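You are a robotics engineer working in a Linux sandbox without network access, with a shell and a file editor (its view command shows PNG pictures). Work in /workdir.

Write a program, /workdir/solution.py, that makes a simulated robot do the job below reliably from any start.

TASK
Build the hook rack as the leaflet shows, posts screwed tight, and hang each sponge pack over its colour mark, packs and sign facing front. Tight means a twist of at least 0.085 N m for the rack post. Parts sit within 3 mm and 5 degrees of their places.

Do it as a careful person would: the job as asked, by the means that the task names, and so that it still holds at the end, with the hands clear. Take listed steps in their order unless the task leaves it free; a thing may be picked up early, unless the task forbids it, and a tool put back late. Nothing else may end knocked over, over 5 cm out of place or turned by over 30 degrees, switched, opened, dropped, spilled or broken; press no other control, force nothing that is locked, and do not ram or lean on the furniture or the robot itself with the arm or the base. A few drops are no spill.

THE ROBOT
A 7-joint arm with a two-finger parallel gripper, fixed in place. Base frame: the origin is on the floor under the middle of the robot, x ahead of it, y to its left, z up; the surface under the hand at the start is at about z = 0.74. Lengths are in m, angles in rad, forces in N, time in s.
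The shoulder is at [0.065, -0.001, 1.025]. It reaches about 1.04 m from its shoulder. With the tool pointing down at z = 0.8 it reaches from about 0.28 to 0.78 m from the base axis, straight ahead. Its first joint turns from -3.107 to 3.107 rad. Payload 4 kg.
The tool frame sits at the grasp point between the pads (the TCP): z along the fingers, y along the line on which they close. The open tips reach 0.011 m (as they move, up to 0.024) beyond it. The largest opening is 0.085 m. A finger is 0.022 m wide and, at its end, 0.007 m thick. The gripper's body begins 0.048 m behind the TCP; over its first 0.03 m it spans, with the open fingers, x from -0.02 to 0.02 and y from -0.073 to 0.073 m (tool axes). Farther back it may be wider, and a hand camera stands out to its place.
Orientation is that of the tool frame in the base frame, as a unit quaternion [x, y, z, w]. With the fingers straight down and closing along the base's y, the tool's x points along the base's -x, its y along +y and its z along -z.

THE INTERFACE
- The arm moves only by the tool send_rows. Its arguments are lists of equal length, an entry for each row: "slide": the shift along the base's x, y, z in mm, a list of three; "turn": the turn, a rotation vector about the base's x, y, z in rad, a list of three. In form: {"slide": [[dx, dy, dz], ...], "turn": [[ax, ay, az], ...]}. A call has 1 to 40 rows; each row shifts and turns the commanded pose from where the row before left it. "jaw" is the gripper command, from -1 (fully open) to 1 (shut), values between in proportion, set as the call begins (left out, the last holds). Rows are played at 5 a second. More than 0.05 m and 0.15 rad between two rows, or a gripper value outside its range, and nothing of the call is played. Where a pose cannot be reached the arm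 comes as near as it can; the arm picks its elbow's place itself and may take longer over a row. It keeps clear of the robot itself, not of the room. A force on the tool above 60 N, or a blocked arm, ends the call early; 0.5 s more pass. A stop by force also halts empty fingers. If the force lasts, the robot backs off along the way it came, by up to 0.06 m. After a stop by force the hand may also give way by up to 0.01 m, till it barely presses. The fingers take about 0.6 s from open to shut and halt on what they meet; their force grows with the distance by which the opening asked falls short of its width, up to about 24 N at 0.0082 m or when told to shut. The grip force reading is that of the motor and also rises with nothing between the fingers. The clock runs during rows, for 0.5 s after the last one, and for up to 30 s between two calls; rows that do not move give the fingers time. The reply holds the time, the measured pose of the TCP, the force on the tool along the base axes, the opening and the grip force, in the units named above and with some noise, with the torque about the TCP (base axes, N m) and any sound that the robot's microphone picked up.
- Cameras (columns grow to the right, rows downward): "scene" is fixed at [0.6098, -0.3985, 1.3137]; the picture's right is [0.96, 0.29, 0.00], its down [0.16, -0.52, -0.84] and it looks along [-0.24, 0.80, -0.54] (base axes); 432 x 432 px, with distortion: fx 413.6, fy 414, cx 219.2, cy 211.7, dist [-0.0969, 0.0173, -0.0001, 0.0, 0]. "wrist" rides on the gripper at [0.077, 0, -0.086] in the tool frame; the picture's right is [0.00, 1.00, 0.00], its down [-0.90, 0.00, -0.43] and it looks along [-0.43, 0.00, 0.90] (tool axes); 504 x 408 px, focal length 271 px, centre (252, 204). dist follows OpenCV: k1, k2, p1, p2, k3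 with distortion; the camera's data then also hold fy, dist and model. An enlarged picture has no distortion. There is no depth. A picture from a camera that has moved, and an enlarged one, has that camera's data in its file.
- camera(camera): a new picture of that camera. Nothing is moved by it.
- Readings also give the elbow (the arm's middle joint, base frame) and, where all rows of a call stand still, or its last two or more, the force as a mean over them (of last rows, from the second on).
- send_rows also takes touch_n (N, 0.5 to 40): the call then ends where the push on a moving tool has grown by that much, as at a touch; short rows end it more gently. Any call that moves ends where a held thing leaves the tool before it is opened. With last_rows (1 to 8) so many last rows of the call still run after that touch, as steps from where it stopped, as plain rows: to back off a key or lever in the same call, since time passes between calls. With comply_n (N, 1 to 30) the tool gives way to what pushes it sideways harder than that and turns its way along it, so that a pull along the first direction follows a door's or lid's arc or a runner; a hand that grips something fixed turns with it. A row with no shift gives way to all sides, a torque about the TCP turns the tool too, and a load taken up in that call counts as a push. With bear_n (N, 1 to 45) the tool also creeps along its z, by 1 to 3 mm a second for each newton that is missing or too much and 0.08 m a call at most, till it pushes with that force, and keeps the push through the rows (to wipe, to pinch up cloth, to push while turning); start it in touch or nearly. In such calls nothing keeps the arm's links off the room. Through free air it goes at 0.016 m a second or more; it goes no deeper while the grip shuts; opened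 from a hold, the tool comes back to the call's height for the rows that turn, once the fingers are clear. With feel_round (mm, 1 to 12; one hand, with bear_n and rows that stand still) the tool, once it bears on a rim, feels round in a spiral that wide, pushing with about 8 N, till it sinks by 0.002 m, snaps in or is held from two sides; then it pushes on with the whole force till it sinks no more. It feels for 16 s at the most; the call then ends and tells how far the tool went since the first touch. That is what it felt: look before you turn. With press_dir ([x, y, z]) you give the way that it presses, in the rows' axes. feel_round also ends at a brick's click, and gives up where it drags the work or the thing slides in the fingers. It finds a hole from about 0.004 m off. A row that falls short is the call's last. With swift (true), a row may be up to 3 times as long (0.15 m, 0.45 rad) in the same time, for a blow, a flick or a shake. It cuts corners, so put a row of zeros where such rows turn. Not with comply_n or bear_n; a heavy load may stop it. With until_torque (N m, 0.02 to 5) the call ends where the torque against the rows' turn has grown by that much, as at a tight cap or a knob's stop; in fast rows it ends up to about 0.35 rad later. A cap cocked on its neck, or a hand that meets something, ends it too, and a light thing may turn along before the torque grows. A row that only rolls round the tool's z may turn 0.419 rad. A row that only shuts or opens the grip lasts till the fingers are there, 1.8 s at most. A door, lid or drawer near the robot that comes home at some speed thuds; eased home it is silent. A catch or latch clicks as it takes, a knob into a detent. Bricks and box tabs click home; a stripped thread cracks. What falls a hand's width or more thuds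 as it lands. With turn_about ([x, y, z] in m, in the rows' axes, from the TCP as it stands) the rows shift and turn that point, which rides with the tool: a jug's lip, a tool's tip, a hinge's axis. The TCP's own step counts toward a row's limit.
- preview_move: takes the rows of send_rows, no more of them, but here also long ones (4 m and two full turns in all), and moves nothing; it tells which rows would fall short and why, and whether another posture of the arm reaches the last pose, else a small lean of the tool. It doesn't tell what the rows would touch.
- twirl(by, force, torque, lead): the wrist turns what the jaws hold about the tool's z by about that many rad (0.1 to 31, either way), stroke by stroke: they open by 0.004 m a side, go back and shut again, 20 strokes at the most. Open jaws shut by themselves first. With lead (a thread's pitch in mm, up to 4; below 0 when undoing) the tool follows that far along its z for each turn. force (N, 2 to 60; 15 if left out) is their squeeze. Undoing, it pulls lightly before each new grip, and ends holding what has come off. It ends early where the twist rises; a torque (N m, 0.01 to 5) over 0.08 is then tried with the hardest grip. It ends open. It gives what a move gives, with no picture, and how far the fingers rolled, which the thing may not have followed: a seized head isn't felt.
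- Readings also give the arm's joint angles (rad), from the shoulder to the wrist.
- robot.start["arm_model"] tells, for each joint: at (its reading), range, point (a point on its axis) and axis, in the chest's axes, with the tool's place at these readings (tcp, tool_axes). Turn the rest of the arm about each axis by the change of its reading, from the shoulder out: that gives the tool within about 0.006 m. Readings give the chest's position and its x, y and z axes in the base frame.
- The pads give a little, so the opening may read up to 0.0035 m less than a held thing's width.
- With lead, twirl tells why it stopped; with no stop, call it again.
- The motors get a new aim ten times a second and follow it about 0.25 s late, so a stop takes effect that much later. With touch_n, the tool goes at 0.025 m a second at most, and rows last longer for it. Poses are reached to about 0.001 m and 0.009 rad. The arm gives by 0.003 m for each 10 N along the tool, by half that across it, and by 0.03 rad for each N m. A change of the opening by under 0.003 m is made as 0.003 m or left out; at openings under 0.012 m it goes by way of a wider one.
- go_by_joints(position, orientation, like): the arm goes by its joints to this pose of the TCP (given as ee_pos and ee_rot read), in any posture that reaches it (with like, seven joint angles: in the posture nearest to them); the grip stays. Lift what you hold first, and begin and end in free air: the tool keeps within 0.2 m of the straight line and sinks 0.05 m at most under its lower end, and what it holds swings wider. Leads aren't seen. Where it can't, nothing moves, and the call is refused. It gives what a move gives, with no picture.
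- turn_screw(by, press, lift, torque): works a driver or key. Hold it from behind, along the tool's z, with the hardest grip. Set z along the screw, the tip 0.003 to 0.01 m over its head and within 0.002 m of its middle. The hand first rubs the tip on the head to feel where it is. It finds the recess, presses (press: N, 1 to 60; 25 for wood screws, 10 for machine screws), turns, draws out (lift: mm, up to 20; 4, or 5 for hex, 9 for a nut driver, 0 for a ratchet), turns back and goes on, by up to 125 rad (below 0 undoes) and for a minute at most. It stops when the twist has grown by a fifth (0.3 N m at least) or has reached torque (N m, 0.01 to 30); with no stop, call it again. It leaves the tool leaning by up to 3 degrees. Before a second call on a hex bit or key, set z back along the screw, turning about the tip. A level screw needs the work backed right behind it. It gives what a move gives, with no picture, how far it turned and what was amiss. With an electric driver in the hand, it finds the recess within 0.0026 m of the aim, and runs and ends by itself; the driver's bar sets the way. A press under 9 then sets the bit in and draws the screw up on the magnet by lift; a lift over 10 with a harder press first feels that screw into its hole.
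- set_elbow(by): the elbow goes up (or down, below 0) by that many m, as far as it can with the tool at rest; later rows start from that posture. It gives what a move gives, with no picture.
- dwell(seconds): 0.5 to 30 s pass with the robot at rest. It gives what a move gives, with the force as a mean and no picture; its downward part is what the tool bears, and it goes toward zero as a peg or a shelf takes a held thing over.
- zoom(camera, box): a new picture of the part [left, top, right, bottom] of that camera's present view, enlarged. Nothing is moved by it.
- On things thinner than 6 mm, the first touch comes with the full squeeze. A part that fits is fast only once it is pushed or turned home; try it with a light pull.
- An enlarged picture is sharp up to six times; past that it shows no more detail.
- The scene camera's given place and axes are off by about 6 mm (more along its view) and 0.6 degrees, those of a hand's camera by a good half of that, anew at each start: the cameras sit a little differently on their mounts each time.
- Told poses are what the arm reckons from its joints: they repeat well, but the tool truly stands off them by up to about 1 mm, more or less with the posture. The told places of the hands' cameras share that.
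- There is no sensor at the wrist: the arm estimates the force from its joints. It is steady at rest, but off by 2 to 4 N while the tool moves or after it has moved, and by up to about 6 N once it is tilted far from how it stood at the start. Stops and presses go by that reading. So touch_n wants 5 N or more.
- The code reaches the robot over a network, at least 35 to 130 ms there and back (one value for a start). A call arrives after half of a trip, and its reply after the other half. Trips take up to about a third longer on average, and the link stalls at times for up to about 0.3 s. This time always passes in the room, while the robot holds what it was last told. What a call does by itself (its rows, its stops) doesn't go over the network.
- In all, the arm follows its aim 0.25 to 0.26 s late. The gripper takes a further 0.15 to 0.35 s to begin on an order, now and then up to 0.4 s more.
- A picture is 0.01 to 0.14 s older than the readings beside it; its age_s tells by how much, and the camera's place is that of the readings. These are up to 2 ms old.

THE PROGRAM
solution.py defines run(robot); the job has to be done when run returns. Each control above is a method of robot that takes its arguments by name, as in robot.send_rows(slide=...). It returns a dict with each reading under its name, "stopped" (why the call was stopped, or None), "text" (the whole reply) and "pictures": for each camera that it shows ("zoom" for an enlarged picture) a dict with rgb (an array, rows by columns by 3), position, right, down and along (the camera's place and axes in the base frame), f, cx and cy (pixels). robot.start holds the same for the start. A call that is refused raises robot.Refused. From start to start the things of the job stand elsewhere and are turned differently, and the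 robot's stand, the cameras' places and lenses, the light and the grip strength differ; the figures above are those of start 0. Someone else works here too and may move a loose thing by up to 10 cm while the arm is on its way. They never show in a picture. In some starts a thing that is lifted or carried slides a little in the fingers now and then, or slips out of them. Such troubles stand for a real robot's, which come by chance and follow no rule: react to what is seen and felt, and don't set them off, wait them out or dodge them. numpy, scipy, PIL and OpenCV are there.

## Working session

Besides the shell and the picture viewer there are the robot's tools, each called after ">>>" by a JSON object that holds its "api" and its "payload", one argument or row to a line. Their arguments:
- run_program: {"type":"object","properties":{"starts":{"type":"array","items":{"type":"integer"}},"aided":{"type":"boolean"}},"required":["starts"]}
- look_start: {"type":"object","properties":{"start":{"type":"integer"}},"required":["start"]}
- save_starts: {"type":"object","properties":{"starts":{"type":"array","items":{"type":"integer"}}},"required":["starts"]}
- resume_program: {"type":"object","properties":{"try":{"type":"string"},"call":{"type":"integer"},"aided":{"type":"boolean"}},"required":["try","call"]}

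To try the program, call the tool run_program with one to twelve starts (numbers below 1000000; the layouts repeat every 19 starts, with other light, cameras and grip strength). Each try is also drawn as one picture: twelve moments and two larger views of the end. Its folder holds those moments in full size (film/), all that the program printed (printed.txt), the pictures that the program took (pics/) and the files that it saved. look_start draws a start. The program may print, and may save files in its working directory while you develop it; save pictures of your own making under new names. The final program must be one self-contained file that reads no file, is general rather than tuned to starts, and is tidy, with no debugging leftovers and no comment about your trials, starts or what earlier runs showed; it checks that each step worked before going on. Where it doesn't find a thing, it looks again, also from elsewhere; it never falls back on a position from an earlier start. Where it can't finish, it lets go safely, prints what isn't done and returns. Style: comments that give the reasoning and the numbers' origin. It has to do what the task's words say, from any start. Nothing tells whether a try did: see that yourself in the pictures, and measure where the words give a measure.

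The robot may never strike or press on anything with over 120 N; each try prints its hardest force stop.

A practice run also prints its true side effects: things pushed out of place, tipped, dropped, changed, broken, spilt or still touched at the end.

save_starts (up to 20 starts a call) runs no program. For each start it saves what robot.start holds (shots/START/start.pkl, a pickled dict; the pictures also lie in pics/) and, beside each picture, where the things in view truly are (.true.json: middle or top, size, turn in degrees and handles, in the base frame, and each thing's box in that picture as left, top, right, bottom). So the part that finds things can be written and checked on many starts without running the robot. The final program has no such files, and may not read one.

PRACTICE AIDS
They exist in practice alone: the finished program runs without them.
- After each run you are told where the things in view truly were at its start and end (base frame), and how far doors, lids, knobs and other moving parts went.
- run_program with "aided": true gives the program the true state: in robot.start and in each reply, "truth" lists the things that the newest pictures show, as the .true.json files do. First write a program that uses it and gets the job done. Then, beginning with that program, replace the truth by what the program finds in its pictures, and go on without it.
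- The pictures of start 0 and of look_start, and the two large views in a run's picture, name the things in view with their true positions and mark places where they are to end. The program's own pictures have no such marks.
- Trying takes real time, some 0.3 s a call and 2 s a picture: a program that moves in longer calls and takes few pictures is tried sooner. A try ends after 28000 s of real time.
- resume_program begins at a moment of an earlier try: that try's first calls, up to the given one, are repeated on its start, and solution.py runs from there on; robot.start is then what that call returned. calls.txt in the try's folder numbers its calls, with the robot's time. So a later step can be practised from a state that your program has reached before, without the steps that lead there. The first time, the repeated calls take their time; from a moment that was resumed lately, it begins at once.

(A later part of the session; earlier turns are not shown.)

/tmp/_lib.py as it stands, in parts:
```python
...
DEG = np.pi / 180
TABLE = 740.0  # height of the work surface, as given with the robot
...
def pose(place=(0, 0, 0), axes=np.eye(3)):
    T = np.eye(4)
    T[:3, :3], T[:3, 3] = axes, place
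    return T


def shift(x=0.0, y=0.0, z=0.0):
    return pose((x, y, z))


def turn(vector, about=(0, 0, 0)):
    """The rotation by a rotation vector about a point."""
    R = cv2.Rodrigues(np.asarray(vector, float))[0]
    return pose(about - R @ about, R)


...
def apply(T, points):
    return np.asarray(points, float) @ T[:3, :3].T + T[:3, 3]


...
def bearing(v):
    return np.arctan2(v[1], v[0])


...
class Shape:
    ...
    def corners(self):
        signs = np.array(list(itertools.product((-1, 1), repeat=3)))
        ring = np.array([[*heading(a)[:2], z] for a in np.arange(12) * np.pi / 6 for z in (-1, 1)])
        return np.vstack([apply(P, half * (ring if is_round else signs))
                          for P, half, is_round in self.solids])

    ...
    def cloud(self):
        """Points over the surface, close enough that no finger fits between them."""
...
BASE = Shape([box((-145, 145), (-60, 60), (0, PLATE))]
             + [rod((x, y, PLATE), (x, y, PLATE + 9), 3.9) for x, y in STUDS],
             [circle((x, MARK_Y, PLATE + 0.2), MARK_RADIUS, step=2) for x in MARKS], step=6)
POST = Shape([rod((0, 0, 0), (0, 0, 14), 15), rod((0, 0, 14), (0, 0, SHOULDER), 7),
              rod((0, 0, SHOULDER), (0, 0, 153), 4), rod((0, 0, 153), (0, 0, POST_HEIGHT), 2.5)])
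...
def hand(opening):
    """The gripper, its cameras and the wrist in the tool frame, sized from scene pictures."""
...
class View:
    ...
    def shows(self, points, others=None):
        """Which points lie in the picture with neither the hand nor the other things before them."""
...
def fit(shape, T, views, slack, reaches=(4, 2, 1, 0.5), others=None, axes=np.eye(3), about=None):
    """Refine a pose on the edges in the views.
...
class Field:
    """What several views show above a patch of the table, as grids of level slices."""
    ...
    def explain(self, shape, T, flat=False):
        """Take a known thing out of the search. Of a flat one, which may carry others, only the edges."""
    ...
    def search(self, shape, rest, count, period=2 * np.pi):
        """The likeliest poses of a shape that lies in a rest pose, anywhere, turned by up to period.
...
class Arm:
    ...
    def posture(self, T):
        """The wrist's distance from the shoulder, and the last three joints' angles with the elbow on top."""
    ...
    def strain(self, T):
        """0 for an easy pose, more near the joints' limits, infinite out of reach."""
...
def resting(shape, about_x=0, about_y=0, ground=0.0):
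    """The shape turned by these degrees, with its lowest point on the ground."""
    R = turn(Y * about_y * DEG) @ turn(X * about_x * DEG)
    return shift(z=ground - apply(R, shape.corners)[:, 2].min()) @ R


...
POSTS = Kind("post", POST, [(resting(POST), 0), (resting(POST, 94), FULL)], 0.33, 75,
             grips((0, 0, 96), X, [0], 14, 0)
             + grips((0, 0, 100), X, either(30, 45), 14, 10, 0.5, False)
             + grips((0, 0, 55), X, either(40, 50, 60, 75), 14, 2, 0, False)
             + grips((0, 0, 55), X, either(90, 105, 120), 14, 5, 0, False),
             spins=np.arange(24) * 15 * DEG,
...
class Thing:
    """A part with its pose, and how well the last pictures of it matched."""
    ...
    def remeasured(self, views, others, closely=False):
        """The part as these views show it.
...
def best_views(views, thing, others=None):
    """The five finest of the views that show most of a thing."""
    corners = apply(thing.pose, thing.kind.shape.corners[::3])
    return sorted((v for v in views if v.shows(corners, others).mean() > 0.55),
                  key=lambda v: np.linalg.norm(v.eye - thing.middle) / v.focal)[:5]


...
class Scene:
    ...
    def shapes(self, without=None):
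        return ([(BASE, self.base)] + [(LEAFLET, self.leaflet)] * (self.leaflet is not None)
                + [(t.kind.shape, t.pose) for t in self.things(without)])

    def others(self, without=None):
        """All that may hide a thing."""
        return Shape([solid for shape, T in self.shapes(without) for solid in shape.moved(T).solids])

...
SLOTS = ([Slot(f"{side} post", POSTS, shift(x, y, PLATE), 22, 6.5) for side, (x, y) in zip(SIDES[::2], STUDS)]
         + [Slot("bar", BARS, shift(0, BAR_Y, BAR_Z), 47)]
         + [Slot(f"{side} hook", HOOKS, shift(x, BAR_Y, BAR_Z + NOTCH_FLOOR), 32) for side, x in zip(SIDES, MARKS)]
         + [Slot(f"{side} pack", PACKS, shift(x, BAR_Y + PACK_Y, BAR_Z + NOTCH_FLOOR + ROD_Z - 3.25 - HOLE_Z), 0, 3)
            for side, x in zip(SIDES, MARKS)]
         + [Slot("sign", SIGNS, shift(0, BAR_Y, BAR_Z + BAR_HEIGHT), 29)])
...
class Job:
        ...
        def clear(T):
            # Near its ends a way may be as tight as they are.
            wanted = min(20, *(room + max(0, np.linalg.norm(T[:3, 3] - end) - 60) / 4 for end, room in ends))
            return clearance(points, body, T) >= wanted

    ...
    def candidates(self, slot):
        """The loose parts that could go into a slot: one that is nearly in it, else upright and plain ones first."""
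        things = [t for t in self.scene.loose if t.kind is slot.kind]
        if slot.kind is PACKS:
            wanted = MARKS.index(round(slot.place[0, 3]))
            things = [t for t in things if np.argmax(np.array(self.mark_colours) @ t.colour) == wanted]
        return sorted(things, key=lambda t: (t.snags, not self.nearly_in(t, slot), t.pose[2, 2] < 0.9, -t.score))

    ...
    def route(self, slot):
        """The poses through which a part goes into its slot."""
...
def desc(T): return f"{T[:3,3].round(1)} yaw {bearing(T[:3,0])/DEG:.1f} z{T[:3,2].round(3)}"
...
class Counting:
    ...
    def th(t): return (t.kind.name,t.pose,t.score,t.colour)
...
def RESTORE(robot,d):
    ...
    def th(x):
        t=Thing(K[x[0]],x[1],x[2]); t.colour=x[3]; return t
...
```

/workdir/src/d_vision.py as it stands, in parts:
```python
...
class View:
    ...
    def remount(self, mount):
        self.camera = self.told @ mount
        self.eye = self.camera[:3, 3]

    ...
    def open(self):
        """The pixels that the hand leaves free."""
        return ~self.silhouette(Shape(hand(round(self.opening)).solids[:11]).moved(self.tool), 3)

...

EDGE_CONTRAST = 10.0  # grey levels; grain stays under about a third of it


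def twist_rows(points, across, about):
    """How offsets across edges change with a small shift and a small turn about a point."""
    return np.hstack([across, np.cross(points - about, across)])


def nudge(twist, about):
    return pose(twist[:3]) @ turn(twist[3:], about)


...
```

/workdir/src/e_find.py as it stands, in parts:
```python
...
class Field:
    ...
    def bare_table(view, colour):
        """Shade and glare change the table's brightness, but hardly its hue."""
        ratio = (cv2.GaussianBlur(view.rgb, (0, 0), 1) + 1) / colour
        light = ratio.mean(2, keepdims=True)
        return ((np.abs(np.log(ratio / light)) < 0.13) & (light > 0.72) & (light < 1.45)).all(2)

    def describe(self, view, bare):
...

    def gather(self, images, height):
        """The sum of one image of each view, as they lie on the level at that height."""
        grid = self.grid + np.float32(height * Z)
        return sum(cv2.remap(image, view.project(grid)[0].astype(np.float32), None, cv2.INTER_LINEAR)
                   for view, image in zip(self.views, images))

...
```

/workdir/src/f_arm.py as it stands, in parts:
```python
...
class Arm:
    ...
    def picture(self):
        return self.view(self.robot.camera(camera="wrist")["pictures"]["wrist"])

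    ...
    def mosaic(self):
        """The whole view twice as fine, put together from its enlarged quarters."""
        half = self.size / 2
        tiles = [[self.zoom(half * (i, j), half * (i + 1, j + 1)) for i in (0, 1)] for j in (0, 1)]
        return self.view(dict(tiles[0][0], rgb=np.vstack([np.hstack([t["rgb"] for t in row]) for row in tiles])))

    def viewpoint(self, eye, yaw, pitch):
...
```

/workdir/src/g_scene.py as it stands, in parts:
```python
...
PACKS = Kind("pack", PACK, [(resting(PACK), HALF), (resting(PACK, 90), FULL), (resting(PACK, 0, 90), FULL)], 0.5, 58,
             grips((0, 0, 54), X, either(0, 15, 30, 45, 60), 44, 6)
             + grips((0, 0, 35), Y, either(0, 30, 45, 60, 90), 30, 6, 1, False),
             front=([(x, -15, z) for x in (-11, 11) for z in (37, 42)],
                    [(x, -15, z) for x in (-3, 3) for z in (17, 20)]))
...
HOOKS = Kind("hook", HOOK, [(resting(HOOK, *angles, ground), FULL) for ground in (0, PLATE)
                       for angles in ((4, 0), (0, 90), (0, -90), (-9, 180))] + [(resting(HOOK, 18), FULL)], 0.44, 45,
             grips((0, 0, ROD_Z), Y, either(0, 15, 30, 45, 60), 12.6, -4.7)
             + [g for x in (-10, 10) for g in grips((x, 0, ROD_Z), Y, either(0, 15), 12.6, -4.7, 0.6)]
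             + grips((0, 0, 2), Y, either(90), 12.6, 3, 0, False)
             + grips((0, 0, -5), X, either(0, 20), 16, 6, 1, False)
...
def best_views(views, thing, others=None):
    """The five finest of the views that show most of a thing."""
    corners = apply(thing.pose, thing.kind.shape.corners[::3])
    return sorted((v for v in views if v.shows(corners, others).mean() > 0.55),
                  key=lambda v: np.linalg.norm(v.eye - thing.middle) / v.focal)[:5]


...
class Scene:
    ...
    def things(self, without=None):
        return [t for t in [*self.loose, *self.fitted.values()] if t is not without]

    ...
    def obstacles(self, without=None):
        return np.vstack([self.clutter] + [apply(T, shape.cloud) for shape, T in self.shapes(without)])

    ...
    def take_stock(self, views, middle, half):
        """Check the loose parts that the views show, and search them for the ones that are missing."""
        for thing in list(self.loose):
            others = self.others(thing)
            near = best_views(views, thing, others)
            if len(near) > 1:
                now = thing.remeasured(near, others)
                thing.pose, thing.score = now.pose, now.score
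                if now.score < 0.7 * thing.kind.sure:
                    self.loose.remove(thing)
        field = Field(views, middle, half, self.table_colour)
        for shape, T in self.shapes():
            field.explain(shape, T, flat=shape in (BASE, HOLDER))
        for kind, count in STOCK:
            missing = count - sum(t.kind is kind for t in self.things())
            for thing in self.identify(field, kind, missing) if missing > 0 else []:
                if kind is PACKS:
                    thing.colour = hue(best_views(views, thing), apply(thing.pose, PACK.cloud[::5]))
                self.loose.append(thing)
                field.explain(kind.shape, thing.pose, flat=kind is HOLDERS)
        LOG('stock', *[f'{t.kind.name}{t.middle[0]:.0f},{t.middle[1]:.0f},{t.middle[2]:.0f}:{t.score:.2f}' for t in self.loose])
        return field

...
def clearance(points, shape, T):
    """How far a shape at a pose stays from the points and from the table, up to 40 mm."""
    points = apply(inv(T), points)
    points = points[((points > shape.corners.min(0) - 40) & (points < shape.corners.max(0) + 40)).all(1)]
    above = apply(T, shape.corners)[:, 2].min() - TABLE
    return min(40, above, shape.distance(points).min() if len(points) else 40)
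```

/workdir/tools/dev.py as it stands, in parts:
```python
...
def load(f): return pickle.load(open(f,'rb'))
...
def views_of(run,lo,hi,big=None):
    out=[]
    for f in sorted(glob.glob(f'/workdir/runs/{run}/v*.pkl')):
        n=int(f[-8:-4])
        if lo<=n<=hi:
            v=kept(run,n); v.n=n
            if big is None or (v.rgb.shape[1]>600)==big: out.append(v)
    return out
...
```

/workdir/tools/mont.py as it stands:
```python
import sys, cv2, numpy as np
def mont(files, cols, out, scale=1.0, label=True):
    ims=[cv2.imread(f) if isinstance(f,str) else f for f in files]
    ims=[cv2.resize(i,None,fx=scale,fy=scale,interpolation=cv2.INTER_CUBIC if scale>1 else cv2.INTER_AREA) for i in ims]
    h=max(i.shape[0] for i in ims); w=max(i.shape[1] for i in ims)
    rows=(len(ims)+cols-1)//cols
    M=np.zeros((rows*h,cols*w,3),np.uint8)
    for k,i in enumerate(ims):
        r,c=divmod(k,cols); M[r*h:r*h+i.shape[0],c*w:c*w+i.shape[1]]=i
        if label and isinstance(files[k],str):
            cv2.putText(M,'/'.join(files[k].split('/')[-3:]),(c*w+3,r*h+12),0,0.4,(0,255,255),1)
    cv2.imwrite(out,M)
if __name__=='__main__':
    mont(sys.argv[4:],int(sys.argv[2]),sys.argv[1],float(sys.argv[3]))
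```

```bash
cd /workdir && sed -n 331,570p src/h_job.py; cat src/y_debug.py src/z_run.py; cat tools/dev.py tools/synth.py tools/resume.sh
```

```text
            arm.jaws(grip.gap)
            raise Trouble(f"the fingers didn't close on the {kind.name}")
        grip.cost -= 0.5

    def carry(self, P):
        """Lift the held part, see how it lies in the fingers, and take it to a pose."""
        self.move(shift(z=30) @ self.arm.tool, 8)
        self.measure_hold()
        self.travel(P @ inv(self.hold))

    def measure_hold(self):
        """See how the part lies in the fingers now. Between flat pads it can only slide and swivel."""
        arm, kind = self.arm, self.held.kind
        if not self.holding():
            raise Trouble(f"the {kind.name} has slipped out of the fingers")
        T = arm.tool @ self.hold
        view = arm.close_up(apply(T, kind.shape.corners))
        pads = apply(arm.tool, (0, 0, fingertip(arm.opening) - 8))
        guesses = [shift(z=-slide) @ turn(arm.tool[:3, 1] * swivel * DEG, pads) @ T
                   for slide in (0, 4, 8) for swivel in (0, -5, 5)]
        T, score = best_fit(kind.shape, guesses, [view], (3, 0.3, 3, 0.5, 4, 0.5), (3, 1.5, 0.7, 0.4),
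                            self.scene.others(self.held), arm.tool[:3, :3], pads)
        D = inv(arm.tool) @ T @ self.grip.tool  #DBG
        LOG('hold', apply(D, Z * (fingertip(arm.opening) - 8)) - Z * (fingertip(arm.opening) - 8), rotvec(D) / DEG, round(score, 2))
        if score < 0.65 * kind.sure:
            raise Trouble(f"the {kind.name} doesn't lie in the fingers as it should")
        self.hold = inv(arm.tool) @ T
        return view

    def follow(self, route, force=7):
        """Take the held part slowly along a route, up to a touch. Gives the tool poses that it passed."""
        arm = self.arm
        tools = [arm.tool] + [P @ inv(self.hold) for P in route]
        poses = [T for a, b in zip(tools, tools[1:]) for T in glide(a, b, 3)]
        arm.play(poses, touch_n=force)
        return poses[:1 + np.argmin([np.linalg.norm((T - arm.tool)[:3, 3]) for T in poses])]

    def let_go(self):
        arm, thing = self.arm, self.held
        thing.pose, self.held = arm.tool @ self.hold, None
        arm.jaws(self.grip.width + RELEASE)
        self.move(arm.drawn_back(arm.tool, thing.kind.back), 8)

    def set_down(self, route):
        """Lower the held part onto the table. The route's end is aimed past, as only a touch is sure."""
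        self.measure_hold()
        self.follow([route[0], shift(z=-0.5) @ route[-1]], 5)
        self.let_go()

    def park(self, thing, keep_free=None):
        """Move a part to a free place, for when it is in the way or no grip takes it straight to its slot."""
        for rest in self.rests(thing):
            plan = self.plan(thing, self.parking(thing, rest, keep_free), False)
            if plan:
                grip, start, route = plan
                self.pick(thing, grip, start)
                self.carry(route[0])
                return self.set_down(route)
        thing.snags += 1
        raise Trouble(f"there is no way to grip the {thing.kind.name}")

    def free_hand(self):
        """Leave the hand empty and clear after a setback."""
        arm, thing = self.arm, self.held
        if self.holding():
            tool, points = inv(self.hold), self.scene.obstacles(thing)
            for rest in self.rests(thing):
                routes = [[P @ turn(Z * spin) for P in route]
                          for route in self.parking(thing, rest) for spin in thing.kind.spins]
                _, route = self.first_clear(thing.kind, tool, self.ranked(tool, routes), points,
                                            arm.opening, arm.opening + RELEASE)
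                if route:
                    self.travel(route[0] @ tool)
                    break
            self.follow([shift(z=TABLE - arm.tool[2, 3]) @ arm.tool @ self.hold], 5)
            return self.let_go()
        if thing:  # it has dropped, so it is first looked for on the table below
            self.held, thing.pose = None, pose((*arm.tool[:2, 3], TABLE)) @ thing.kind.rests[0][0]
            arm.jaws(self.grip.gap)
        arm.move(arm.drawn_back(arm.tool, 60), 10)

    # ------------------------------------------------------------ fitting a part

    def farthest_stud(self, base):
        return max(np.linalg.norm((apply(base, (*stud, 0)) - self.arm.shoulder)[:2]) for stud in STUDS)

    def fetch_base(self):
        """Draw the base nearer if the upright hand can't reach over both studs."""
        arm, scene = self.arm, self.scene
        if self.farthest_stud(scene.base) < REACH:
            return
        # Two fingertips behind its far edge steer it like a wheelbarrow. It stays within 5 cm of its place.
        far = np.sign((scene.base[:3, 3] - arm.shoulder) @ scene.base[:3, 1])
        goals = [scene.base @ turn(Z * yaw * DEG / 2) @ shift(y=-far * way) @ turn(Z * yaw * DEG / 2)
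                 for way in range(10, 47, 4) for yaw in sorted(range(-12, 13, 2), key=abs)]
        goal = min(goals, key=lambda B: max(self.farthest_stud(B), REACH - 30))
        for thing in list(scene.loose):
            if thing.kind.holds and BASE.distance(apply(inv(goal) @ thing.pose, thing.kind.shape.cloud)).min() < 12:
                if not (thing in scene.loose and self.confirm(thing, False)):
                    raise Trouble(f"the {thing.kind.name} before the base isn't where it was")
                self.park(thing, apply(goal, BASE.cloud))
        arm.jaws(70)
        points = scene.obstacles()
        tools = [pose((0, far * (BASE.corners[:, 1].max() + 11), 5), frame(turn(X * far * lean * DEG)[:3, :3] @ -Z, side * X))
                 @ shift(z=-fingertip(70)) for lean in (0, 6, 12, 18) for side in (1, -1)]
        behind = scene.base @ shift(y=far * 8)
        tool = min(tools, key=lambda T: arm.strain(shift(z=30) @ behind @ T) + abs(arm.posture(behind @ T)[3]) / 5
                   + 9 * (clearance(points, hand(70), behind @ T) < 1))
        self.travel(shift(z=30) @ behind @ tool)
        self.move(behind @ tool, 4, touch_n=8)
        self.play(glide(arm.tool, scene.base @ tool, 3) + glide(scene.base @ tool, goal @ tool, 3), touch_n=20)
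        self.move(goal @ shift(y=far * 6) @ tool, 4)
        self.move(shift(z=30) @ arm.tool, 10)
        arm.jaws(85)
        scene.base, views = goal, []
        for aside in (-90, 90):
            self.look_from(goal[:3, 3], -60, aside, 300)
            views.append(arm.picture())
        if scene.remeasure_rack(views, 4) < 0.5:
            raise Trouble("the base didn't follow the fingers")
        self.survey(views)

    def install(self, slot):
        scene = self.scene
        for _ in range(4):
            thing = self.locate(slot)
            # A part that is on already, but not in its place, needs only the route's last step.
            first = -2 if self.nearly_in(thing, slot) else 0
            plan = self.plan(thing, [self.route(slot)[first:]], True)
            if plan:
                break
            self.park(thing)
        else:
            raise Trouble(f"no grip takes the {thing.kind.name} to its place")
        grip, start, route = plan
        spin = inv(self.route(slot)[-1]) @ route[-1]
        self.pick(thing, grip, start)
        if first:
            self.follow(route[:1], 14)
        else:
            self.carry(route[0])
        self.insert(slot, first, spin)
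        self.let_go()
        scene.loose.remove(thing)
        thing.pose, scene.fitted[slot.name] = self.route(slot)[-1], thing
        whole, close = self.close_ups(thing)
        scene.remeasure_rack(whole, 2)
        self.check(slot, close)

    def insert(self, slot, first, spin):
        """Bring the held part from the start of its route into its slot."""
        arm, thing = self.arm, self.held

        def short_of(P):
            if not self.holding():
                return 0.0  # it may well have dropped into its place, which the check will show
            self.measure_hold()
            return np.linalg.norm((arm.tool @ self.hold - P)[:3, 3])

        for x, y, yaw in OFFERS:
            view = self.measure_hold()
            thing.pose = arm.tool @ self.hold
            self.scene.remeasure_rack([view, arm.picture()], 1)
            route = [P @ shift(x, y) @ turn(Z * yaw * DEG) @ spin for P in self.route(slot)[first:]]
            passed = self.follow(route)
            short = short_of(route[-1])
            LOG('short', round(short, 2), np.linalg.norm((arm.tool - route[-1] @ inv(self.hold))[:3, 3]).round(2), arm.force)
            if slot.slack < short < slot.height - 15:  # it is on, but rubs
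                self.follow(route[-1:], 14)
                short = short_of(route[-1])
                LOG('pushed', round(short, 2), arm.force)
            if short < slot.slack and (slot.kind is not POSTS or self.screw(short)):
                return
            arm.play(passed[::-1])
        raise Trouble(f"the {slot.name} won't go on")

    def screw(self, short):
        """Screw the held post down by that much. Tells whether it came tight on the plate."""
        arm, start = self.arm, self.arm.tool
        for _ in range(3):  # the thread has about seven turns, and a call makes about four
            stopped = arm.note(self.robot.twirl(by=31, force=20, torque=TWIST, lead=1.25))
            LOG("twirl", arm.reply["time_s"], round(start[2, 3] - arm.tool[2, 3], 2), short, arm.reply["torque"], arm.reply["text"].split("chest axes")[1][54:].replace("\n", "; "))
            if stopped:
                return True
        arm.jaws(0)
        return False

    def check(self, slot, views):
        """Measure a fitted part. One that isn't in its place counts as loose again."""
        scene, place = self.scene, Thing(slot.kind, self.route(slot)[-1])
        thing = scene.fitted[slot.name]
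        now = thing.remeasured(views, scene.others(thing), closely=True)
        off = np.linalg.norm(now.middle - place.middle)
        turned = angle_between(now.pose[:3, 2], Z) if slot.kind is POSTS else np.linalg.norm(rotvec(inv(place.pose) @ now.pose))
        D = inv(place.pose) @ now.pose  #DBG
        LOG('CHECK', slot.name, D[:3, 3], rotvec(D) / DEG, round(off, 1), round(now.score, 2), self.arm.reply['time_s'])
        there = now.score > 0.8 * slot.kind.sure
        if there and slot.kind in (HOOKS, PACKS):  # these hang freely; the others are held by their fits
            thing.pose = now.pose
        # A little inside the 3 mm and 5 degrees that are allowed.
        if not (there and off < 2.7 and turned < 4.6 * DEG):
            thing.pose = now.pose
            scene.loose.append(scene.fitted.pop(slot.name))
            raise Trouble(f"the {slot.name} isn't in its place")

    def inspect(self):
        """Look the finished rack over, as later steps may have upset earlier ones."""
        scene, views = self.scene, []
        middle = apply(scene.base, (0, 0, BAR_Z - 20))
        corners = np.vstack([thing.solid.corners for thing in scene.fitted.values()])
        for aside in (-110, 0, 110):
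            self.look_from(middle, -90, aside, 230, 20)
            views.append(self.arm.close_up(corners))
        scene.remeasure_rack(views, 1)
        for slot in SLOTS[::-1]:
            self.check(slot, views)

    def undone(self):
        return [slot for slot in SLOTS if not self.scene or slot.name not in self.scene.fitted]

    def build(self):
        """Do the job, starting afresh from the first open step after each setback. Tells whether it is done."""
        while self.setbacks < SETBACKS:
            try:
                if self.setbacks:
                    self.free_hand()
                if not self.surveyed:
                    self.prepare()
                for slot in self.undone():
                    SNAP(self, SLOTS.index(slot))
                    self.install(slot)
                self.inspect()
                return True
            except (Trouble, self.robot.Refused) as trouble:
                LOG('TROUBLE', trouble)
                print(f"Setback: {str(trouble)[:70]}")
                self.setbacks += 1
        return False

import pickle as _pk, traceback as _tb
_ST={'robot':None,'n':0,'truth':[],'views':[]}
def desc(T): return f"{T[:3,3].round(1)} yaw {bearing(T[:3,0])/DEG:.1f} z{T[:3,2].round(3)}"
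def LOG(*a):
    np.set_printoptions(precision=2,suppress=True,linewidth=200)
    if _ST['robot'] is None: print(*a)
    else: print(f"[{_ST['n']}]",*a,file=open('log.txt','a'))
def MARK(s): LOG('MARK',s)
def KEEP(view,picture):
    if _ST['robot'] is not None:
        _pk.dump(dict(pic={k:v for k,v in picture.items() if k!='rgb'},jpg=cv2.imencode('.png',picture['rgb'])[1],tool=view.tool,opening=view.opening,mount=inv(view.told)@view.camera),open(f"v{_ST['n']:04d}.pkl",'wb'))
def TRUTH(t): return ''
class Counting:
    def __init__(s,r): s.r=r; s.start=r.start; s.Refused=r.Refused; _ST['robot']=r
    def __getattr__(s,k):
        f=getattr(s.r,k)
        def g(**kw):
            _ST['n']+=1
            return f(**kw)
        return g
def SNAP(job,i):
    K={k.name:k for k,_ in STOCK}
    def th(t): return (t.kind.name,t.pose,t.score,t.colour)
    s=job.scene; a=job.arm
    d=dict(n=_ST['n'],i=i,base=s.base,leaflet=s.leaflet,loose=[th(t) for t in s.loose],fitted={k:th(t) for k,t in s.fitted.items()},clutter=s.clutter.astype(np.float16),tc=s.table_colour,marks=job.mark_colours,
           arm={k:getattr(a,k) for k in ('shoulder','upper','fore','wrist','mount','lens')})
    _pk.dump(d,open(f'snap{i}_{job.setbacks}.pkl' if job.setbacks else f'snap{i}.pkl','wb')); LOG('SNAP',i,job.setbacks,'time',a.reply['time_s'])
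def RESTORE(robot,d):
    K={k.name:k for k,_ in STOCK}
    def th(x):
        t=Thing(K[x[0]],x[1],x[2]); t.colour=x[3]; return t
    job=Job.__new__(Job); a=Arm.__new__(Arm); a.robot=job.robot=robot; a.__dict__.update(d['arm']); job.arm=a
    job.held=job.grip=job.hold=None; job.surveyed=True; job.setbacks=0; _ST['n']=d['n']
    if robot is not None:
        a.note(robot.send_rows(slide=[[0,0,0]],turn=[[0,0,0]])); a.whole=View(robot.camera(camera='wrist')['pictures']['wrist']); a.size=np.array([504,408])
    s=job.scene=Scene(d['base']); s.leaflet=d['leaflet']; s.loose=[th(x) for x in d['loose']]; s.fitted={k:th(x) for k,x in d['fitted'].items()}
    s.clutter=d['clutter'].astype(float); s.table_colour=d['tc']; job.mark_colours=d['marks']
    return job

RESUME=None
def run(robot):
    global SETBACKS
    SETBACKS=4
    robot=Counting(robot)
    try:
        if RESUME:
            import base64,zlib
            d=_pk.loads(zlib.decompress(base64.b64decode(RESUME))); job=RESTORE(robot,d)
        else:
            job=Job(robot)
        print('DONE' if job.build() else ('NOT DONE',job.undone()[0].name if job.undone() else ''))
        SNAP(job,99)
    except Exception:
        LOG(_tb.format_exc()); print(_tb.format_exc()[-300:])
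import sys,os,glob,pickle,json,time
sys.path.insert(0,'/workdir/tools')
_src=''.join(open(f).read() for f in sorted(glob.glob('/workdir/src/[a-y]_*.py')))
open('/tmp/_lib.py','w').write(_src)
exec(compile(_src,'/tmp/_lib.py','exec'))
from mont import mont
np.set_printoptions(precision=2,suppress=True,linewidth=170)
def load(f): return pickle.load(open(f,'rb'))
def draw(view,items,scale=1,others=None,im=None):
    im=np.ascontiguousarray(view.rgb[:,:,::-1].astype(np.uint8)) if im is None else im
    im=cv2.resize(im,None,fx=scale,fy=scale,interpolation=cv2.INTER_CUBIC)
    for it in items:
        e=view.edges(it[0],it[1],others)
        for q in view.project(apply(it[1],e[:,:3]))[0]:
            cv2.circle(im,tuple(int(round(((c+.5)*scale-.5)*16)) for c in q),12,it[2] if len(it)>2 else (0,0,255),-1,cv2.LINE_AA,4)
    return im
def desc(T):
    return f"{T[:3,3]} yaw {bearing(T[:3,0])/DEG:.2f} z{T[:3,2].round(3)}"
def dataset(s,run='006'):
    d=load(f'/workdir/runs/{run}_start{s}/data.pkl')
    V={}
    for v in d['views']:
        w=View(v['pic'],tool=v['tool'],opening=v['opening']); V.setdefault(v['tag'],[]).append(w)
    tr={}
    for t in d['start']['truth']+[t for v in d['views'] for t in (v['truth'] or [])]: tr[(t['name'],tuple(t['centre']))]=t
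    return V,list(tr.values())
STARTS=(14,0,1,3,5,6,16,17,18)
def kept(run,n):
    d=load(glob.glob(f'/workdir/runs/{run}*/v{n:04d}.pkl')[0]); p=dict(d['pic'],rgb=cv2.imdecode(d['jpg'],1))
    return View(p,d['mount'],d['tool'],d['opening'])
def views_of(run,lo,hi,big=None):
    out=[]
    for f in sorted(glob.glob(f'/workdir/runs/{run}/v*.pkl')):
        n=int(f[-8:-4])
        if lo<=n<=hi:
            v=kept(run,n); v.n=n
            if big is None or (v.rgb.shape[1]>600)==big: out.append(v)
    return out
def crop(v,p,r=70,size=400,items=()):
    q=v.project(np.array(p,float))[0].round().astype(int); k=size/(2*r)
    im=np.pad(v.rgb[:,:,::-1].astype(np.uint8),((600,600),(600,600),(0,0)))
    q=np.clip(q,-500,1100)
    im=cv2.resize(im[q[1]+600-r:q[1]+600+r,q[0]+600-r:q[0]+600+r],(size,size),interpolation=cv2.INTER_CUBIC)
    for it in items:
        for u in v.project(apply(it[1],v.edges(it[0],it[1])[:,:3]))[0]:
            cv2.circle(im,tuple(int(round(((c+.5)*k-.5)*16)) for c in u-q+r),10,it[2] if len(it)>2 else (0,0,255),-1,cv2.LINE_AA,4)
    return im
exec(open('/workdir/tools/dev.py').read())
_LOG=LOG
def LOG(*a): pass
def synth(s,flip=0):
    job=RESTORE(None,load('/workdir/runs/013_start0/snap0.pkl')); sc=job.scene; T={}
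    for f in glob.glob(f'/workdir/shots/{s}/pics/*.true.json'):
        for t in json.load(open(f))['things']: T[(t['name'],tuple(t['centre']))]=t
    sc.loose=[]; sc.leaflet=None; cl=[np.zeros((0,3))]
    for t in T.values():
        c=1000*np.array(t['centre']); R=turn(Z*t.get('yaw',0)*DEG); n=t['name']
        K={'rack post':POSTS,'notched bar':BARS,'saddle hook':HOOKS,'hook rack sign':SIGNS,'hook holder':HOLDERS}.get(n,PACKS if 'sponge pack' in n else None)
        if n=='hook rack base': sc.base=pose((*c[:2],TABLE))@R
        elif n=='hook rack leaflet': sc.leaflet=pose((*c[:2],TABLE))@R@shift(y=-96)
        elif K:
            if K is POSTS and c[2]<780: R=R@turn(Z*(90+180*flip)*DEG)@turn(X*94*DEG)
            if K is HOOKS: R=R@turn(X*t['tilt']*DEG)
            P=pose(c)@R@pose(-K.middle)
            if K is POSTS and c[2]<780: P=shift(z=TABLE-apply(P,POST.corners)[:,2].min())@P
            th=Thing(K,P)
            if K is PACKS: th.colour=job.mark_colours[['pink','orange','purple'].index(n.split()[0])]
            sc.loose.append(th)
        elif 'size' in t and 'flap' not in n and 'wall' not in n:
            h=500*np.array(t['size'])+8; cl.append(apply(pose(c)@R,Shape([box(*[(-x,x) for x in h])],step=5).cloud))
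    if sc.leaflet is None: sc.leaflet=pose(sc.base[:3,3]+245*heading(38*DEG))@turn(Z*-52*DEG)@shift(y=-96)
    sc.clutter=np.vstack(cl)
    return job
def chain(job):
    out=[]; sc=job.scene
    for slot in job.undone():
        steps=''
        for _ in range(4):
            thing=job.candidates(slot)[0]
            plan=job.plan(thing,[job.route(slot)],True)
            if plan: break
            for k,rest in enumerate(job.rests(thing)):
                p=job.plan(thing,job.parking(thing,rest),False)
                if p: thing.pose=p[2][-1]; steps+='ul'[k]; break
            else: steps+='X'; break
        if plan:
            g=plan[0]; lean=np.degrees(np.arccos(-g.tool[2,2])); sk=not np.allclose(g.take,g.tool)
            steps+=f"{lean:.0f}"+'s'*sk+'t'*(g.gap-g.width<10)
        else: steps+='FAIL'
        sc.loose.remove(thing); sc.fitted[slot.name]=thing; thing.pose=job.route(slot)[-1]@(turn(X*3*DEG) if slot.kind is HOOKS else np.eye(4))
        out.append(steps)
    return out
if __name__=='__main__':
    for s in map(int,sys.argv[1:]):
        t=time.time(); job=synth(s%100,s//100); B=job.scene.base
        r=[round(np.linalg.norm((apply(B,(*p,0))-job.arm.shoulder)[:2])) for p in STUDS]
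        print(s,r,round(bearing(B[:3,0])/DEG),*chain(job),f'({time.time()-t:.0f}s)',flush=True)
#!/bin/bash
# resume.sh run snap
cd /workdir; bash tools/build.sh >/dev/null
python3 - "$1" "$2" <<'P'
import sys,base64,zlib,pickle
b=open(f'runs/{sys.argv[1]}/snap{sys.argv[2]}.pkl','rb').read()
s=open('solution.py').read().replace('RESUME=None','RESUME='+repr(base64.b64encode(zlib.compress(b))))
open('solution.py','w').write(s); print('call',pickle.loads(b)['n'],len(s))
P
```

```bash
cd /workdir && python3 - <<'P'
import re
def sub(f,a,b,n=1):
    s=open(f).read(); assert s.count(a)>=1,(f,a); open(f,'w').write(s.replace(a,b,n))
sub('src/f_arm.py','''        return self.view(dict(tiles[0][0], rgb=np.vstack([np.hstack([t["rgb"] for t in row]) for row in tiles])))
''','''        return self.view(dict(tiles[0][0], rgb=stitch(*(tile["rgb"] for row in tiles for tile in row))))
''')
sub('src/d_vision.py','''EDGE_CONTRAST = 10.0  # grey levels; grain stays under about a third of it
''','''EDGE_CONTRAST = 10.0  # grey levels; grain stays under about a third of it


def stitch(a, b, c, d):
    """Four quarters (top row first) as one picture. Each has its own exposure, which the seams reveal."""
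    seams = [(a[:, -1], b[:, 0]), (c[:, -1], d[:, 0]), (a[-1], c[0]), (b[-1], d[0])]
    steps = [np.median(np.log((q.sum(1) + 1.0) / (p.sum(1) + 1.0))) for p, q in seams]
    gains = np.exp(np.linalg.pinv([[1, -1, 0, 0], [0, 0, 1, -1], [1, 0, -1, 0], [0, 1, 0, -1]]) @ steps)
    a, b, c, d = (gain * tile for gain, tile in zip(gains, (a, b, c, d)))
    return np.uint8(np.clip(np.vstack([np.hstack([a, b]), np.hstack([c, d])]).round(), 0, 255))
''')
sub('src/e_find.py','''        light = ratio.mean(2, keepdims=True)
        return ((np.abs(np.log(ratio / light)) < 0.13) & (light > 0.72) & (light < 1.45)).all(2)
''','''        light = ratio.mean(2)
        alike = (np.abs(np.log(ratio / light[..., None])) < 0.13).all(2)
        # The camera sets its exposure anew for each picture.
        usual = light[alike & view.open & (light > 0.6) & (light < 1.6)]
        light /= np.median(usual) if len(usual) else 1
        return alike & (light > 0.72) & (light < 1.45)
''')
sub('src/e_find.py','''    def gather(self, images, height):''','''    def ignore_wider(self, width):
        """Take all that is wider than this out of the search, so that a small part stands out."""
        for view, features, bare in zip(self.views, self.features, self.bare):
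            pixels = int(width * view.focal / (view.eye[2] - TABLE)) | 1
            disc = cv2.getStructuringElement(cv2.MORPH_ELLIPSE, (pixels, pixels))
            wide = cv2.morphologyEx(cv2.morphologyEx(np.uint8(~bare), cv2.MORPH_CLOSE, np.ones((3, 3))),
                                    cv2.MORPH_OPEN, disc)
            wide = cv2.dilate(wide, np.ones((pixels // 3 | 1,) * 2)) > 0
            features[wide, :6], features[wide, 6] = 0, 0.5 * features[wide, 7]
        self.slices.clear()

    def gather(self, images, height):''')
sub('src/g_scene.py','''            missing = count - sum(t.kind is kind for t in self.things())
''','''            missing = count - sum(t.kind is kind for t in self.things())
            if kind is HOOKS and missing > 0:
                field.ignore_wider(26)  # a hook's saddle is 22 mm at most
''')
P
cat > /tmp/t1.py <<'P'
exec(open('/workdir/tools/dev.py').read())
job=RESTORE(None,load('/workdir/runs/014_start3/snap0.pkl')); sc=job.scene
big=views_of('014_start3',0,66,True)
for v in big:
    r=v.rgb.astype(np.uint8); h,w=r.shape[0]//2,r.shape[1]//2
    v.rgb=stitch(r[:h,:w],r[:h,w:],r[h:,:w],r[h:,w:]).astype(np.float32)
small=[v for v in views_of('014_start3',0,66,False) if abs(v.focal-271)<25][-6:]
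for v in small: v.remount(job.arm.mount)
print(len(big),len(small))
views=small+big[:6]
sc.loose=[]
c=sc.base[:3,3]
middle = pose((*c[:2], TABLE)) @ turn(Z * bearing(c - job.arm.shoulder)) @ shift(x=-30)
t=time.time(); f=sc.take_stock(views,middle,(340,520)); print(time.time()-t)
tot=f.gather(f.features,12); e=np.linalg.norm(tot[...,:6],axis=2)/(tot[...,7]+.7)
mont([big[2].rgb[:,:,::-1].astype(np.uint8),cv2.cvtColor(cv2.resize(np.uint8(np.clip(e*400,0,255)),None,fx=2.4,fy=2.4),cv2.COLOR_GRAY2BGR)],2,'/workdir/view/a.png',0.7)
P
python3 /tmp/t1.py
```

```text
6 6
stock sign371,294,766:0.78 bar317,209,750:0.71 pack238,498,785:0.71 pack200,438,785:0.69 pack170,367,786:0.68 post583,179,819:0.65 holder503,49,760:0.65 hook486,36,771:0.55 hook459,72,771:0.53 hook521,-12,761:0.51
26.595743894577026
```

```bash
cd /workdir && grep stock runs/014_start3/log.txt | head -2 | cut -c1-300; python3 - <<'P'
import json,glob
T={}
for f in glob.glob('/workdir/shots/3/pics/*.true.json'):
    for t in json.load(open(f))['things']: T[(t['name'],tuple(t['centre']))]=t
for k,t in T.items():
    if 'post' in k[0] or 'hook' in k[0]: print(k,t.get('yaw'),t.get('tilt'))
P
```

```text
[61] stock sign371,294,766:0.78 bar317,209,750:0.71 pack238,498,785:0.71 pack170,367,785:0.71 pack200,438,785:0.70 post583,179,819:0.66 post25,604,750:0.29 holder503,49,760:0.61 hook486,36,770:0.59 hook459,72,770:0.56 hook107,593,747:0.41
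[98] stock sign371,294,766:0.78 bar317,209,750:0.71 pack238,498,785:0.71 pack170,367,785:0.71 pack200,438,785:0.70 holder503,49,760:0.61 hook486,36,770:0.59 hook459,72,770:0.56 post44,638,750:0.28
('hook rack base', (0.455, 0.364, 0.751)) -48.0 0
('saddle hook', (0.46, 0.072, 0.771)) -53.0 3
('saddle hook', (0.487, 0.037, 0.771)) -53.0 3
('saddle hook', (0.523, -0.012, 0.761)) 7.0 6
('hook rack sign', (0.372, 0.295, 0.766)) -41.0 0
('rack post', (0.584, 0.18, 0.818)) 130.0 0
('rack post', (0.674, 0.171, 0.818)) 110.0 0
('hook holder', (0.504, 0.05, 0.76)) -53.0 0
```

View /workdir/view/a.png

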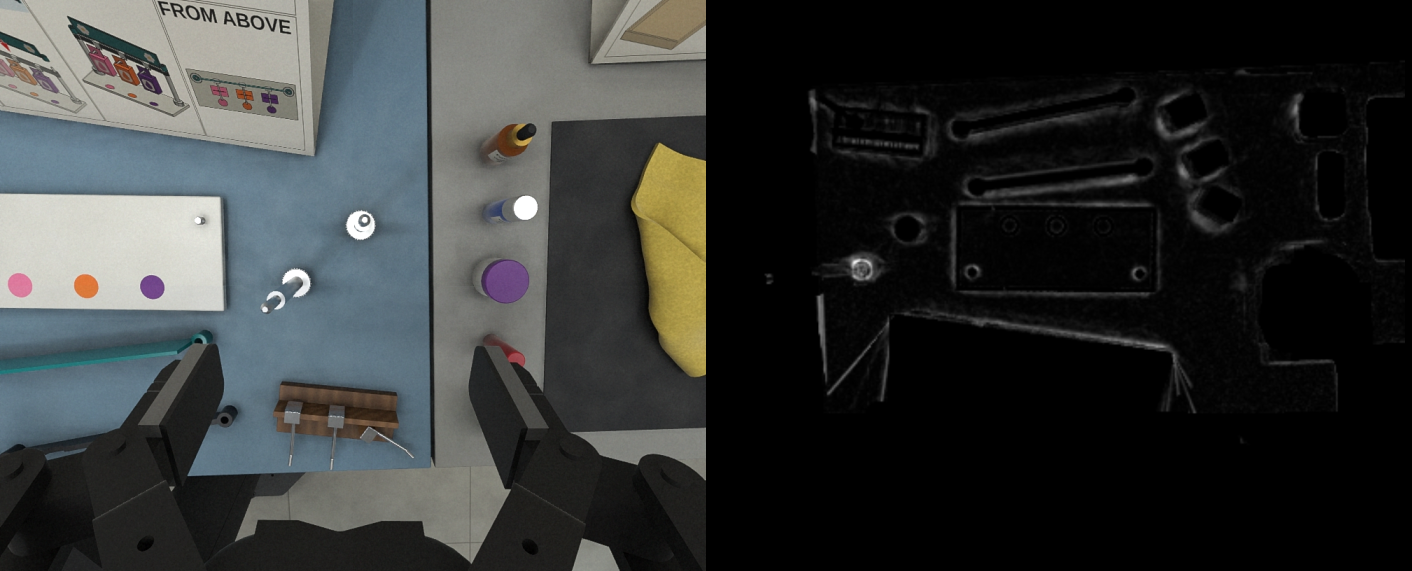

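```bash
cd /workdir && cat > /tmp/t2.py <<'P'
exec(open('/tmp/t1.py').read().split('t=time.time()')[0])
T=pose((674,171,740)); th=Thing(POSTS,T); oth=sc.others()
for v in views:
    print(v.n,v.eye.round(),v.shows(apply(T,POST.corners[::3]),oth).mean().round(2), v.shows(apply(T,POST.corners[::3])).mean().round(2), round(fit(POST,T,[v],(3,3,1,1,1,3),(3,1.5,.7),oth)[1],2))
print(desc(sc.leaflet), th.remeasured(best_views(views,th,oth),oth).score)
f=Field(views,middle,(340,520),sc.table_colour)
for shape,P in sc.shapes(): f.explain(shape,P,flat=shape is BASE)
print([P[:2,3].round() for P in f.search(POST,resting(POST),10,0)])
P
python3 /tmp/t2.py
```

```text
6 6
18 [ 478.  265. 1067.] 0.0 0.0 0.0
21 [ 478.  386. 1066.] 0.0 0.0 0.0
24 [ 520.  216. 1066.] 0.0 0.0 0.0
28 [ 352.  396. 1067.] 0.0 0.0 0.0
63 [ 500.  242. 1048.] 0.22 0.22 0.73
66 [ 558.   74. 1047.] 0.22 0.22 0.66
36 [ 283.  583. 1149.] 0.0 0.0 0.0
41 [ 472.  377. 1149.] 0.38 0.38 0.68
46 [ 661.  169. 1149.] 1.0 1.0 0.63
51 [ 493.   43. 1150.] 0.38 0.38 0.56
56 [ 317.  234. 1149.] 0.0 0.0 0.0
61 [ 141.  427. 1149.] 0.0 0.0 0.0
[574.97 424.23 740.01] yaw -55.45 z[ 0.01 -0.01  1.  ] 0.628687419643614
[array([673., 169.]), array([583., 179.]), array([177., 362.]), array([417., 134.]), array([208., 435.]), array([218., 635.]), array([225., 627.]), array([ 55., 488.]), array([ 82., 580.]), array([-26., 579.])]
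```

```bash
cd /workdir && python3 - <<'P'
def sub(f,a,b,n=1):
    s=open(f).read(); assert s.count(a)>=1,(f,a); open(f,'w').write(s.replace(a,b,n))
sub('src/g_scene.py','''    corners = apply(thing.pose, thing.kind.shape.corners[::3])
    return sorted((v for v in views if v.shows(corners, others).mean() > 0.55),
''','''    cloud = thing.kind.shape.cloud
    points = apply(thing.pose, cloud[np.linspace(0, len(cloud) - 1, 40).astype(int)])
    return sorted((v for v in views if v.shows(points, others).mean() > 0.45),
''')
P
python3 /tmp/t1.py; cat > /tmp/t3.py <<'P'
exec(open('/workdir/tools/dev.py').read())
job=RESTORE(None,load('/workdir/runs/014_start16/snap6.pkl')); sc=job.scene
print([(t.kind.name,t.middle.round(),round(bearing(t.pose[:3,0])/DEG)) for t in sc.loose]); print(desc(sc.base),desc(sc.leaflet))
for slot in SLOTS[6:9]:
    thing=job.candidates(slot)[0]; route=job.route(slot); pts=sc.obstacles(thing)
    print(slot.name,route[-1][:3,3],route[0][:3,3])
    for g in PACKS.grips:
        if g.fits and g.gap-g.width>10:
            T=route[-1]@g.tool
            print(g.tool[:3,2].round(2),g.tool[:3,0].round(1),[round(job.arm.strain(P),1) for P in (route[0]@g.tool,T,T@shift(z=-30))],np.array(job.arm.posture(T)),
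              [round(clearance(pts,hand(44),P@g.tool),1) for P in route],[round(clearance(pts,hand(52),T@shift(z=-b)),1) for b in np.linspace(0,58,4)])
    break
P
python3 /tmp/t3.py
```

```text
6 6
stock sign371,294,766:0.74 bar317,209,750:0.71 pack238,498,785:0.71 pack200,438,785:0.69 pack170,367,786:0.68 post583,179,819:0.66 post672,170,819:0.63 holder503,49,760:0.65 hook486,36,771:0.55 hook459,72,771:0.53 hook521,-12,761:0.51
23.036351919174194
[('sign', array([403., 379., 765.]), 136), ('pack', array([190., 495., 784.]), 139), ('pack', array([329., 574., 784.]), -162), ('pack', array([352., 654., 785.]), 160), ('holder', array([601., 189., 759.]), -47)]
[508.2  474.59 738.8 ] yaw 158.64 z[-0. -0.  1.] [629.82 557.34 740.94] yaw -45.48 z[ 0.   -0.01  1.  ]
left pack [572.42 447.4  793.59] [592.62 499.07 799.11]
[ 0.   -0.87 -0.5 ] [ 0.   0.5 -0.9] [np.float64(1.6), inf, np.float64(1.5)] [449.47  -2.11   0.78  -0.42] [np.float64(-8.8), np.float64(-14.6), np.float64(-12.7), np.float64(-8.0), np.float64(-6.8), np.float64(-6.7)] [np.float64(-6.8), np.float64(-4.3), np.float64(-3.3), np.float64(5.0)]
[ 0.   -0.87 -0.5 ] [ 0.  -0.5  0.9] [np.float64(2.0), inf, np.float64(2.2)] [449.47  -2.11   0.78   2.73] [np.float64(-8.8), np.float64(-14.6), np.float64(-12.7), np.float64(-8.0), np.float64(-6.8), np.float64(-6.7)] [np.float64(-6.8), np.float64(-4.3), np.float64(-3.3), np.float64(5.0)]
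[ 0.   -0.71 -0.71] [ 0.   0.7 -0.7] [np.float64(0.4), np.float64(0.6), np.float64(0.4)] [490.33  -1.55   0.47  -1.05] [np.float64(2.1), np.float64(-5.2), np.float64(-7.6), np.float64(-8.0), np.float64(-7.8), np.float64(-7.9)] [np.float64(-8.0), np.float64(-4.3), np.float64(-4.3), np.float64(-1.4)]
[ 0.   -0.71 -0.71] [ 0.  -0.7  0.7] [np.float64(0.4), np.float64(0.6), np.float64(0.4)] [490.33  -1.55   0.47   2.09] [np.float64(2.1), np.float64(-5.2), np.float64(-7.6), np.float64(-8.0), np.float64(-7.8), np.float64(-7.9)] [np.float64(-8.0), np.float64(-4.3), np.float64(-4.3), np.float64(-1.4)]
[ 0.   -0.5  -0.87] [ 0.   0.9 -0.5] [0.0, 0.0, 0.0] [550.74  -0.6    0.54  -2.06] [np.float64(18.2), np.float64(12.3), np.float64(11.2), np.float64(0.9), np.float64(-7.9), np.float64(-8.0)] [np.float64(-7.9), np.float64(-4.1), np.float64(-3.4), np.float64(-0.4)]
[ 0.   -0.5  -0.87] [ 0.  -0.9  0.5] [0.0, 0.0, 0.0] [550.74  -0.6    0.54   1.09] [np.float64(18.2), np.float64(12.3), np.float64(11.2), np.float64(0.9), np.float64(-7.9), np.float64(-8.0)] [np.float64(-7.9), np.float64(-4.1), np.float64(-3.4), np.float64(-0.4)]
[ 0.   -0.26 -0.97] [ 0.   1.  -0.3] [np.float64(0.4), np.float64(0.3), np.float64(0.3)] [621.61  -0.17   0.91  -2.51] [np.float64(21.9), np.float64(20.7), np.float64(20.7), np.float64(18.5), np.float64(-0.8), np.float64(-1.6)] [np.float64(-1.6), np.float64(-0.0), np.float64(7.4), np.float64(9.3)]
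[ 0.   -0.26 -0.97] [ 0.  -1.   0.3] [0.0, 0.0, 0.0] [621.61  -0.17   0.91   0.63] [np.float64(21.9), np.float64(20.7), np.float64(20.7), np.float64(18.5), np.float64(-0.8), np.float64(-1.6)] [np.float64(-1.6), np.float64(-0.0), np.float64(7.4), np.float64(9.3)]
[ 0.  0. -1.] [-0.  1.  0.] [inf, np.float64(0.7), np.float64(1.0)] [695.72   0.     1.4   -2.66] [np.float64(25.2), np.float64(20.7), np.float64(20.7), np.float64(20.7), np.float64(10.3), np.float64(10.1)] [np.float64(10.1), np.float64(15.6), np.float64(19.1), np.float64(22.6)]
[ 0.  0. -1.] [ 0. -1.  0.] [inf, np.float64(0.2), np.float64(0.4)] [695.72   0.     1.4    0.48] [np.float64(25.2), np.float64(20.7), np.float64(20.7), np.float64(20.7), np.float64(10.3), np.float64(10.1)] [np.float64(10.1), np.float64(15.6), np.float64(19.1), np.float64(22.6)]
[ 0.    0.26 -0.97] [-0.   1.   0.3] [inf, inf, inf] [767.81   0.12   1.99  -2.68] [np.float64(27.9), np.float64(20.7), np.float64(20.7), np.float64(20.7), np.float64(20.2), np.float64(18.5)] [np.float64(16.8), np.float64(24.1), np.float64(25.6), np.float64(32.6)]
[ 0.    0.26 -0.97] [ 0.  -1.  -0.3] [inf, inf, inf] [767.81   0.12   1.99   0.46] [np.float64(27.9), np.float64(20.7), np.float64(20.7), np.float64(20.7), np.float64(20.2), np.float64(18.5)] [np.float64(16.8), np.float64(24.1), np.float64(25.6), np.float64(32.6)]
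[ 0.    0.5  -0.87] [-0.   0.9  0.5] [inf, inf, inf] [834.11   0.23   2.17  -2.67] [np.float64(29.5), np.float64(21.0), np.float64(20.7), np.float64(20.7), np.float64(16.1), np.float64(15.0)] [np.float64(12.4), np.float64(24.7), np.float64(24.7), np.float64(28.7)]
[ 0.    0.5  -0.87] [ 0.  -0.9 -0.5] [inf, inf, inf] [834.11   0.23   2.17   0.47] [np.float64(29.5), np.float64(21.0), np.float64(20.7), np.float64(20.7), np.float64(16.1), np.float64(15.0)] [np.float64(12.4), np.float64(24.7), np.float64(24.7), np.float64(28.7)]
[ 0.    0.71 -0.71] [-0.   0.7  0.7] [inf, inf, inf] [891.85   0.36   2.35  -2.62] [np.float64(29.7), np.float64(21.7), np.float64(20.8), np.float64(20.7), np.float64(15.2), np.float64(14.5)] [np.float64(11.5), np.float64(24.7), np.float64(24.7), np.float64(28.0)]
[ 0.    0.71 -0.71] [ 0.  -0.7 -0.7] [inf, inf, inf] [891.85   0.36   2.35   0.52] [np.float64(6.9), np.float64(21.7), np.float64(20.8), np.float64(20.7), np.float64(15.2), np.float64(14.5)] [np.float64(11.5), np.float64(24.7), np.float64(24.7), np.float64(28.0)]
[ 0.    0.87 -0.5 ] [-0.   0.5  0.9] [inf, inf, inf] [939.     0.51   2.51  -2.54] [np.float64(-37.5), np.float64(-27.2), np.float64(-24.2), np.float64(-24.3), np.float64(-11.5), np.float64(-11.6)] [np.float64(-11.6), np.float64(-15.9), np.float64(-15.9), np.float64(-15.9)]
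[ 0.    0.87 -0.5 ] [ 0.  -0.5 -0.9] [inf, inf, inf] [939.     0.51   2.51   0.6 ] [np.float64(-37.5), np.float64(-27.2), np.float64(-24.2), np.float64(-24.3), np.float64(-11.5), np.float64(-11.6)] [np.float64(-11.6), np.float64(-15.9), np.float64(-15.9), np.float64(-15.9)]
```

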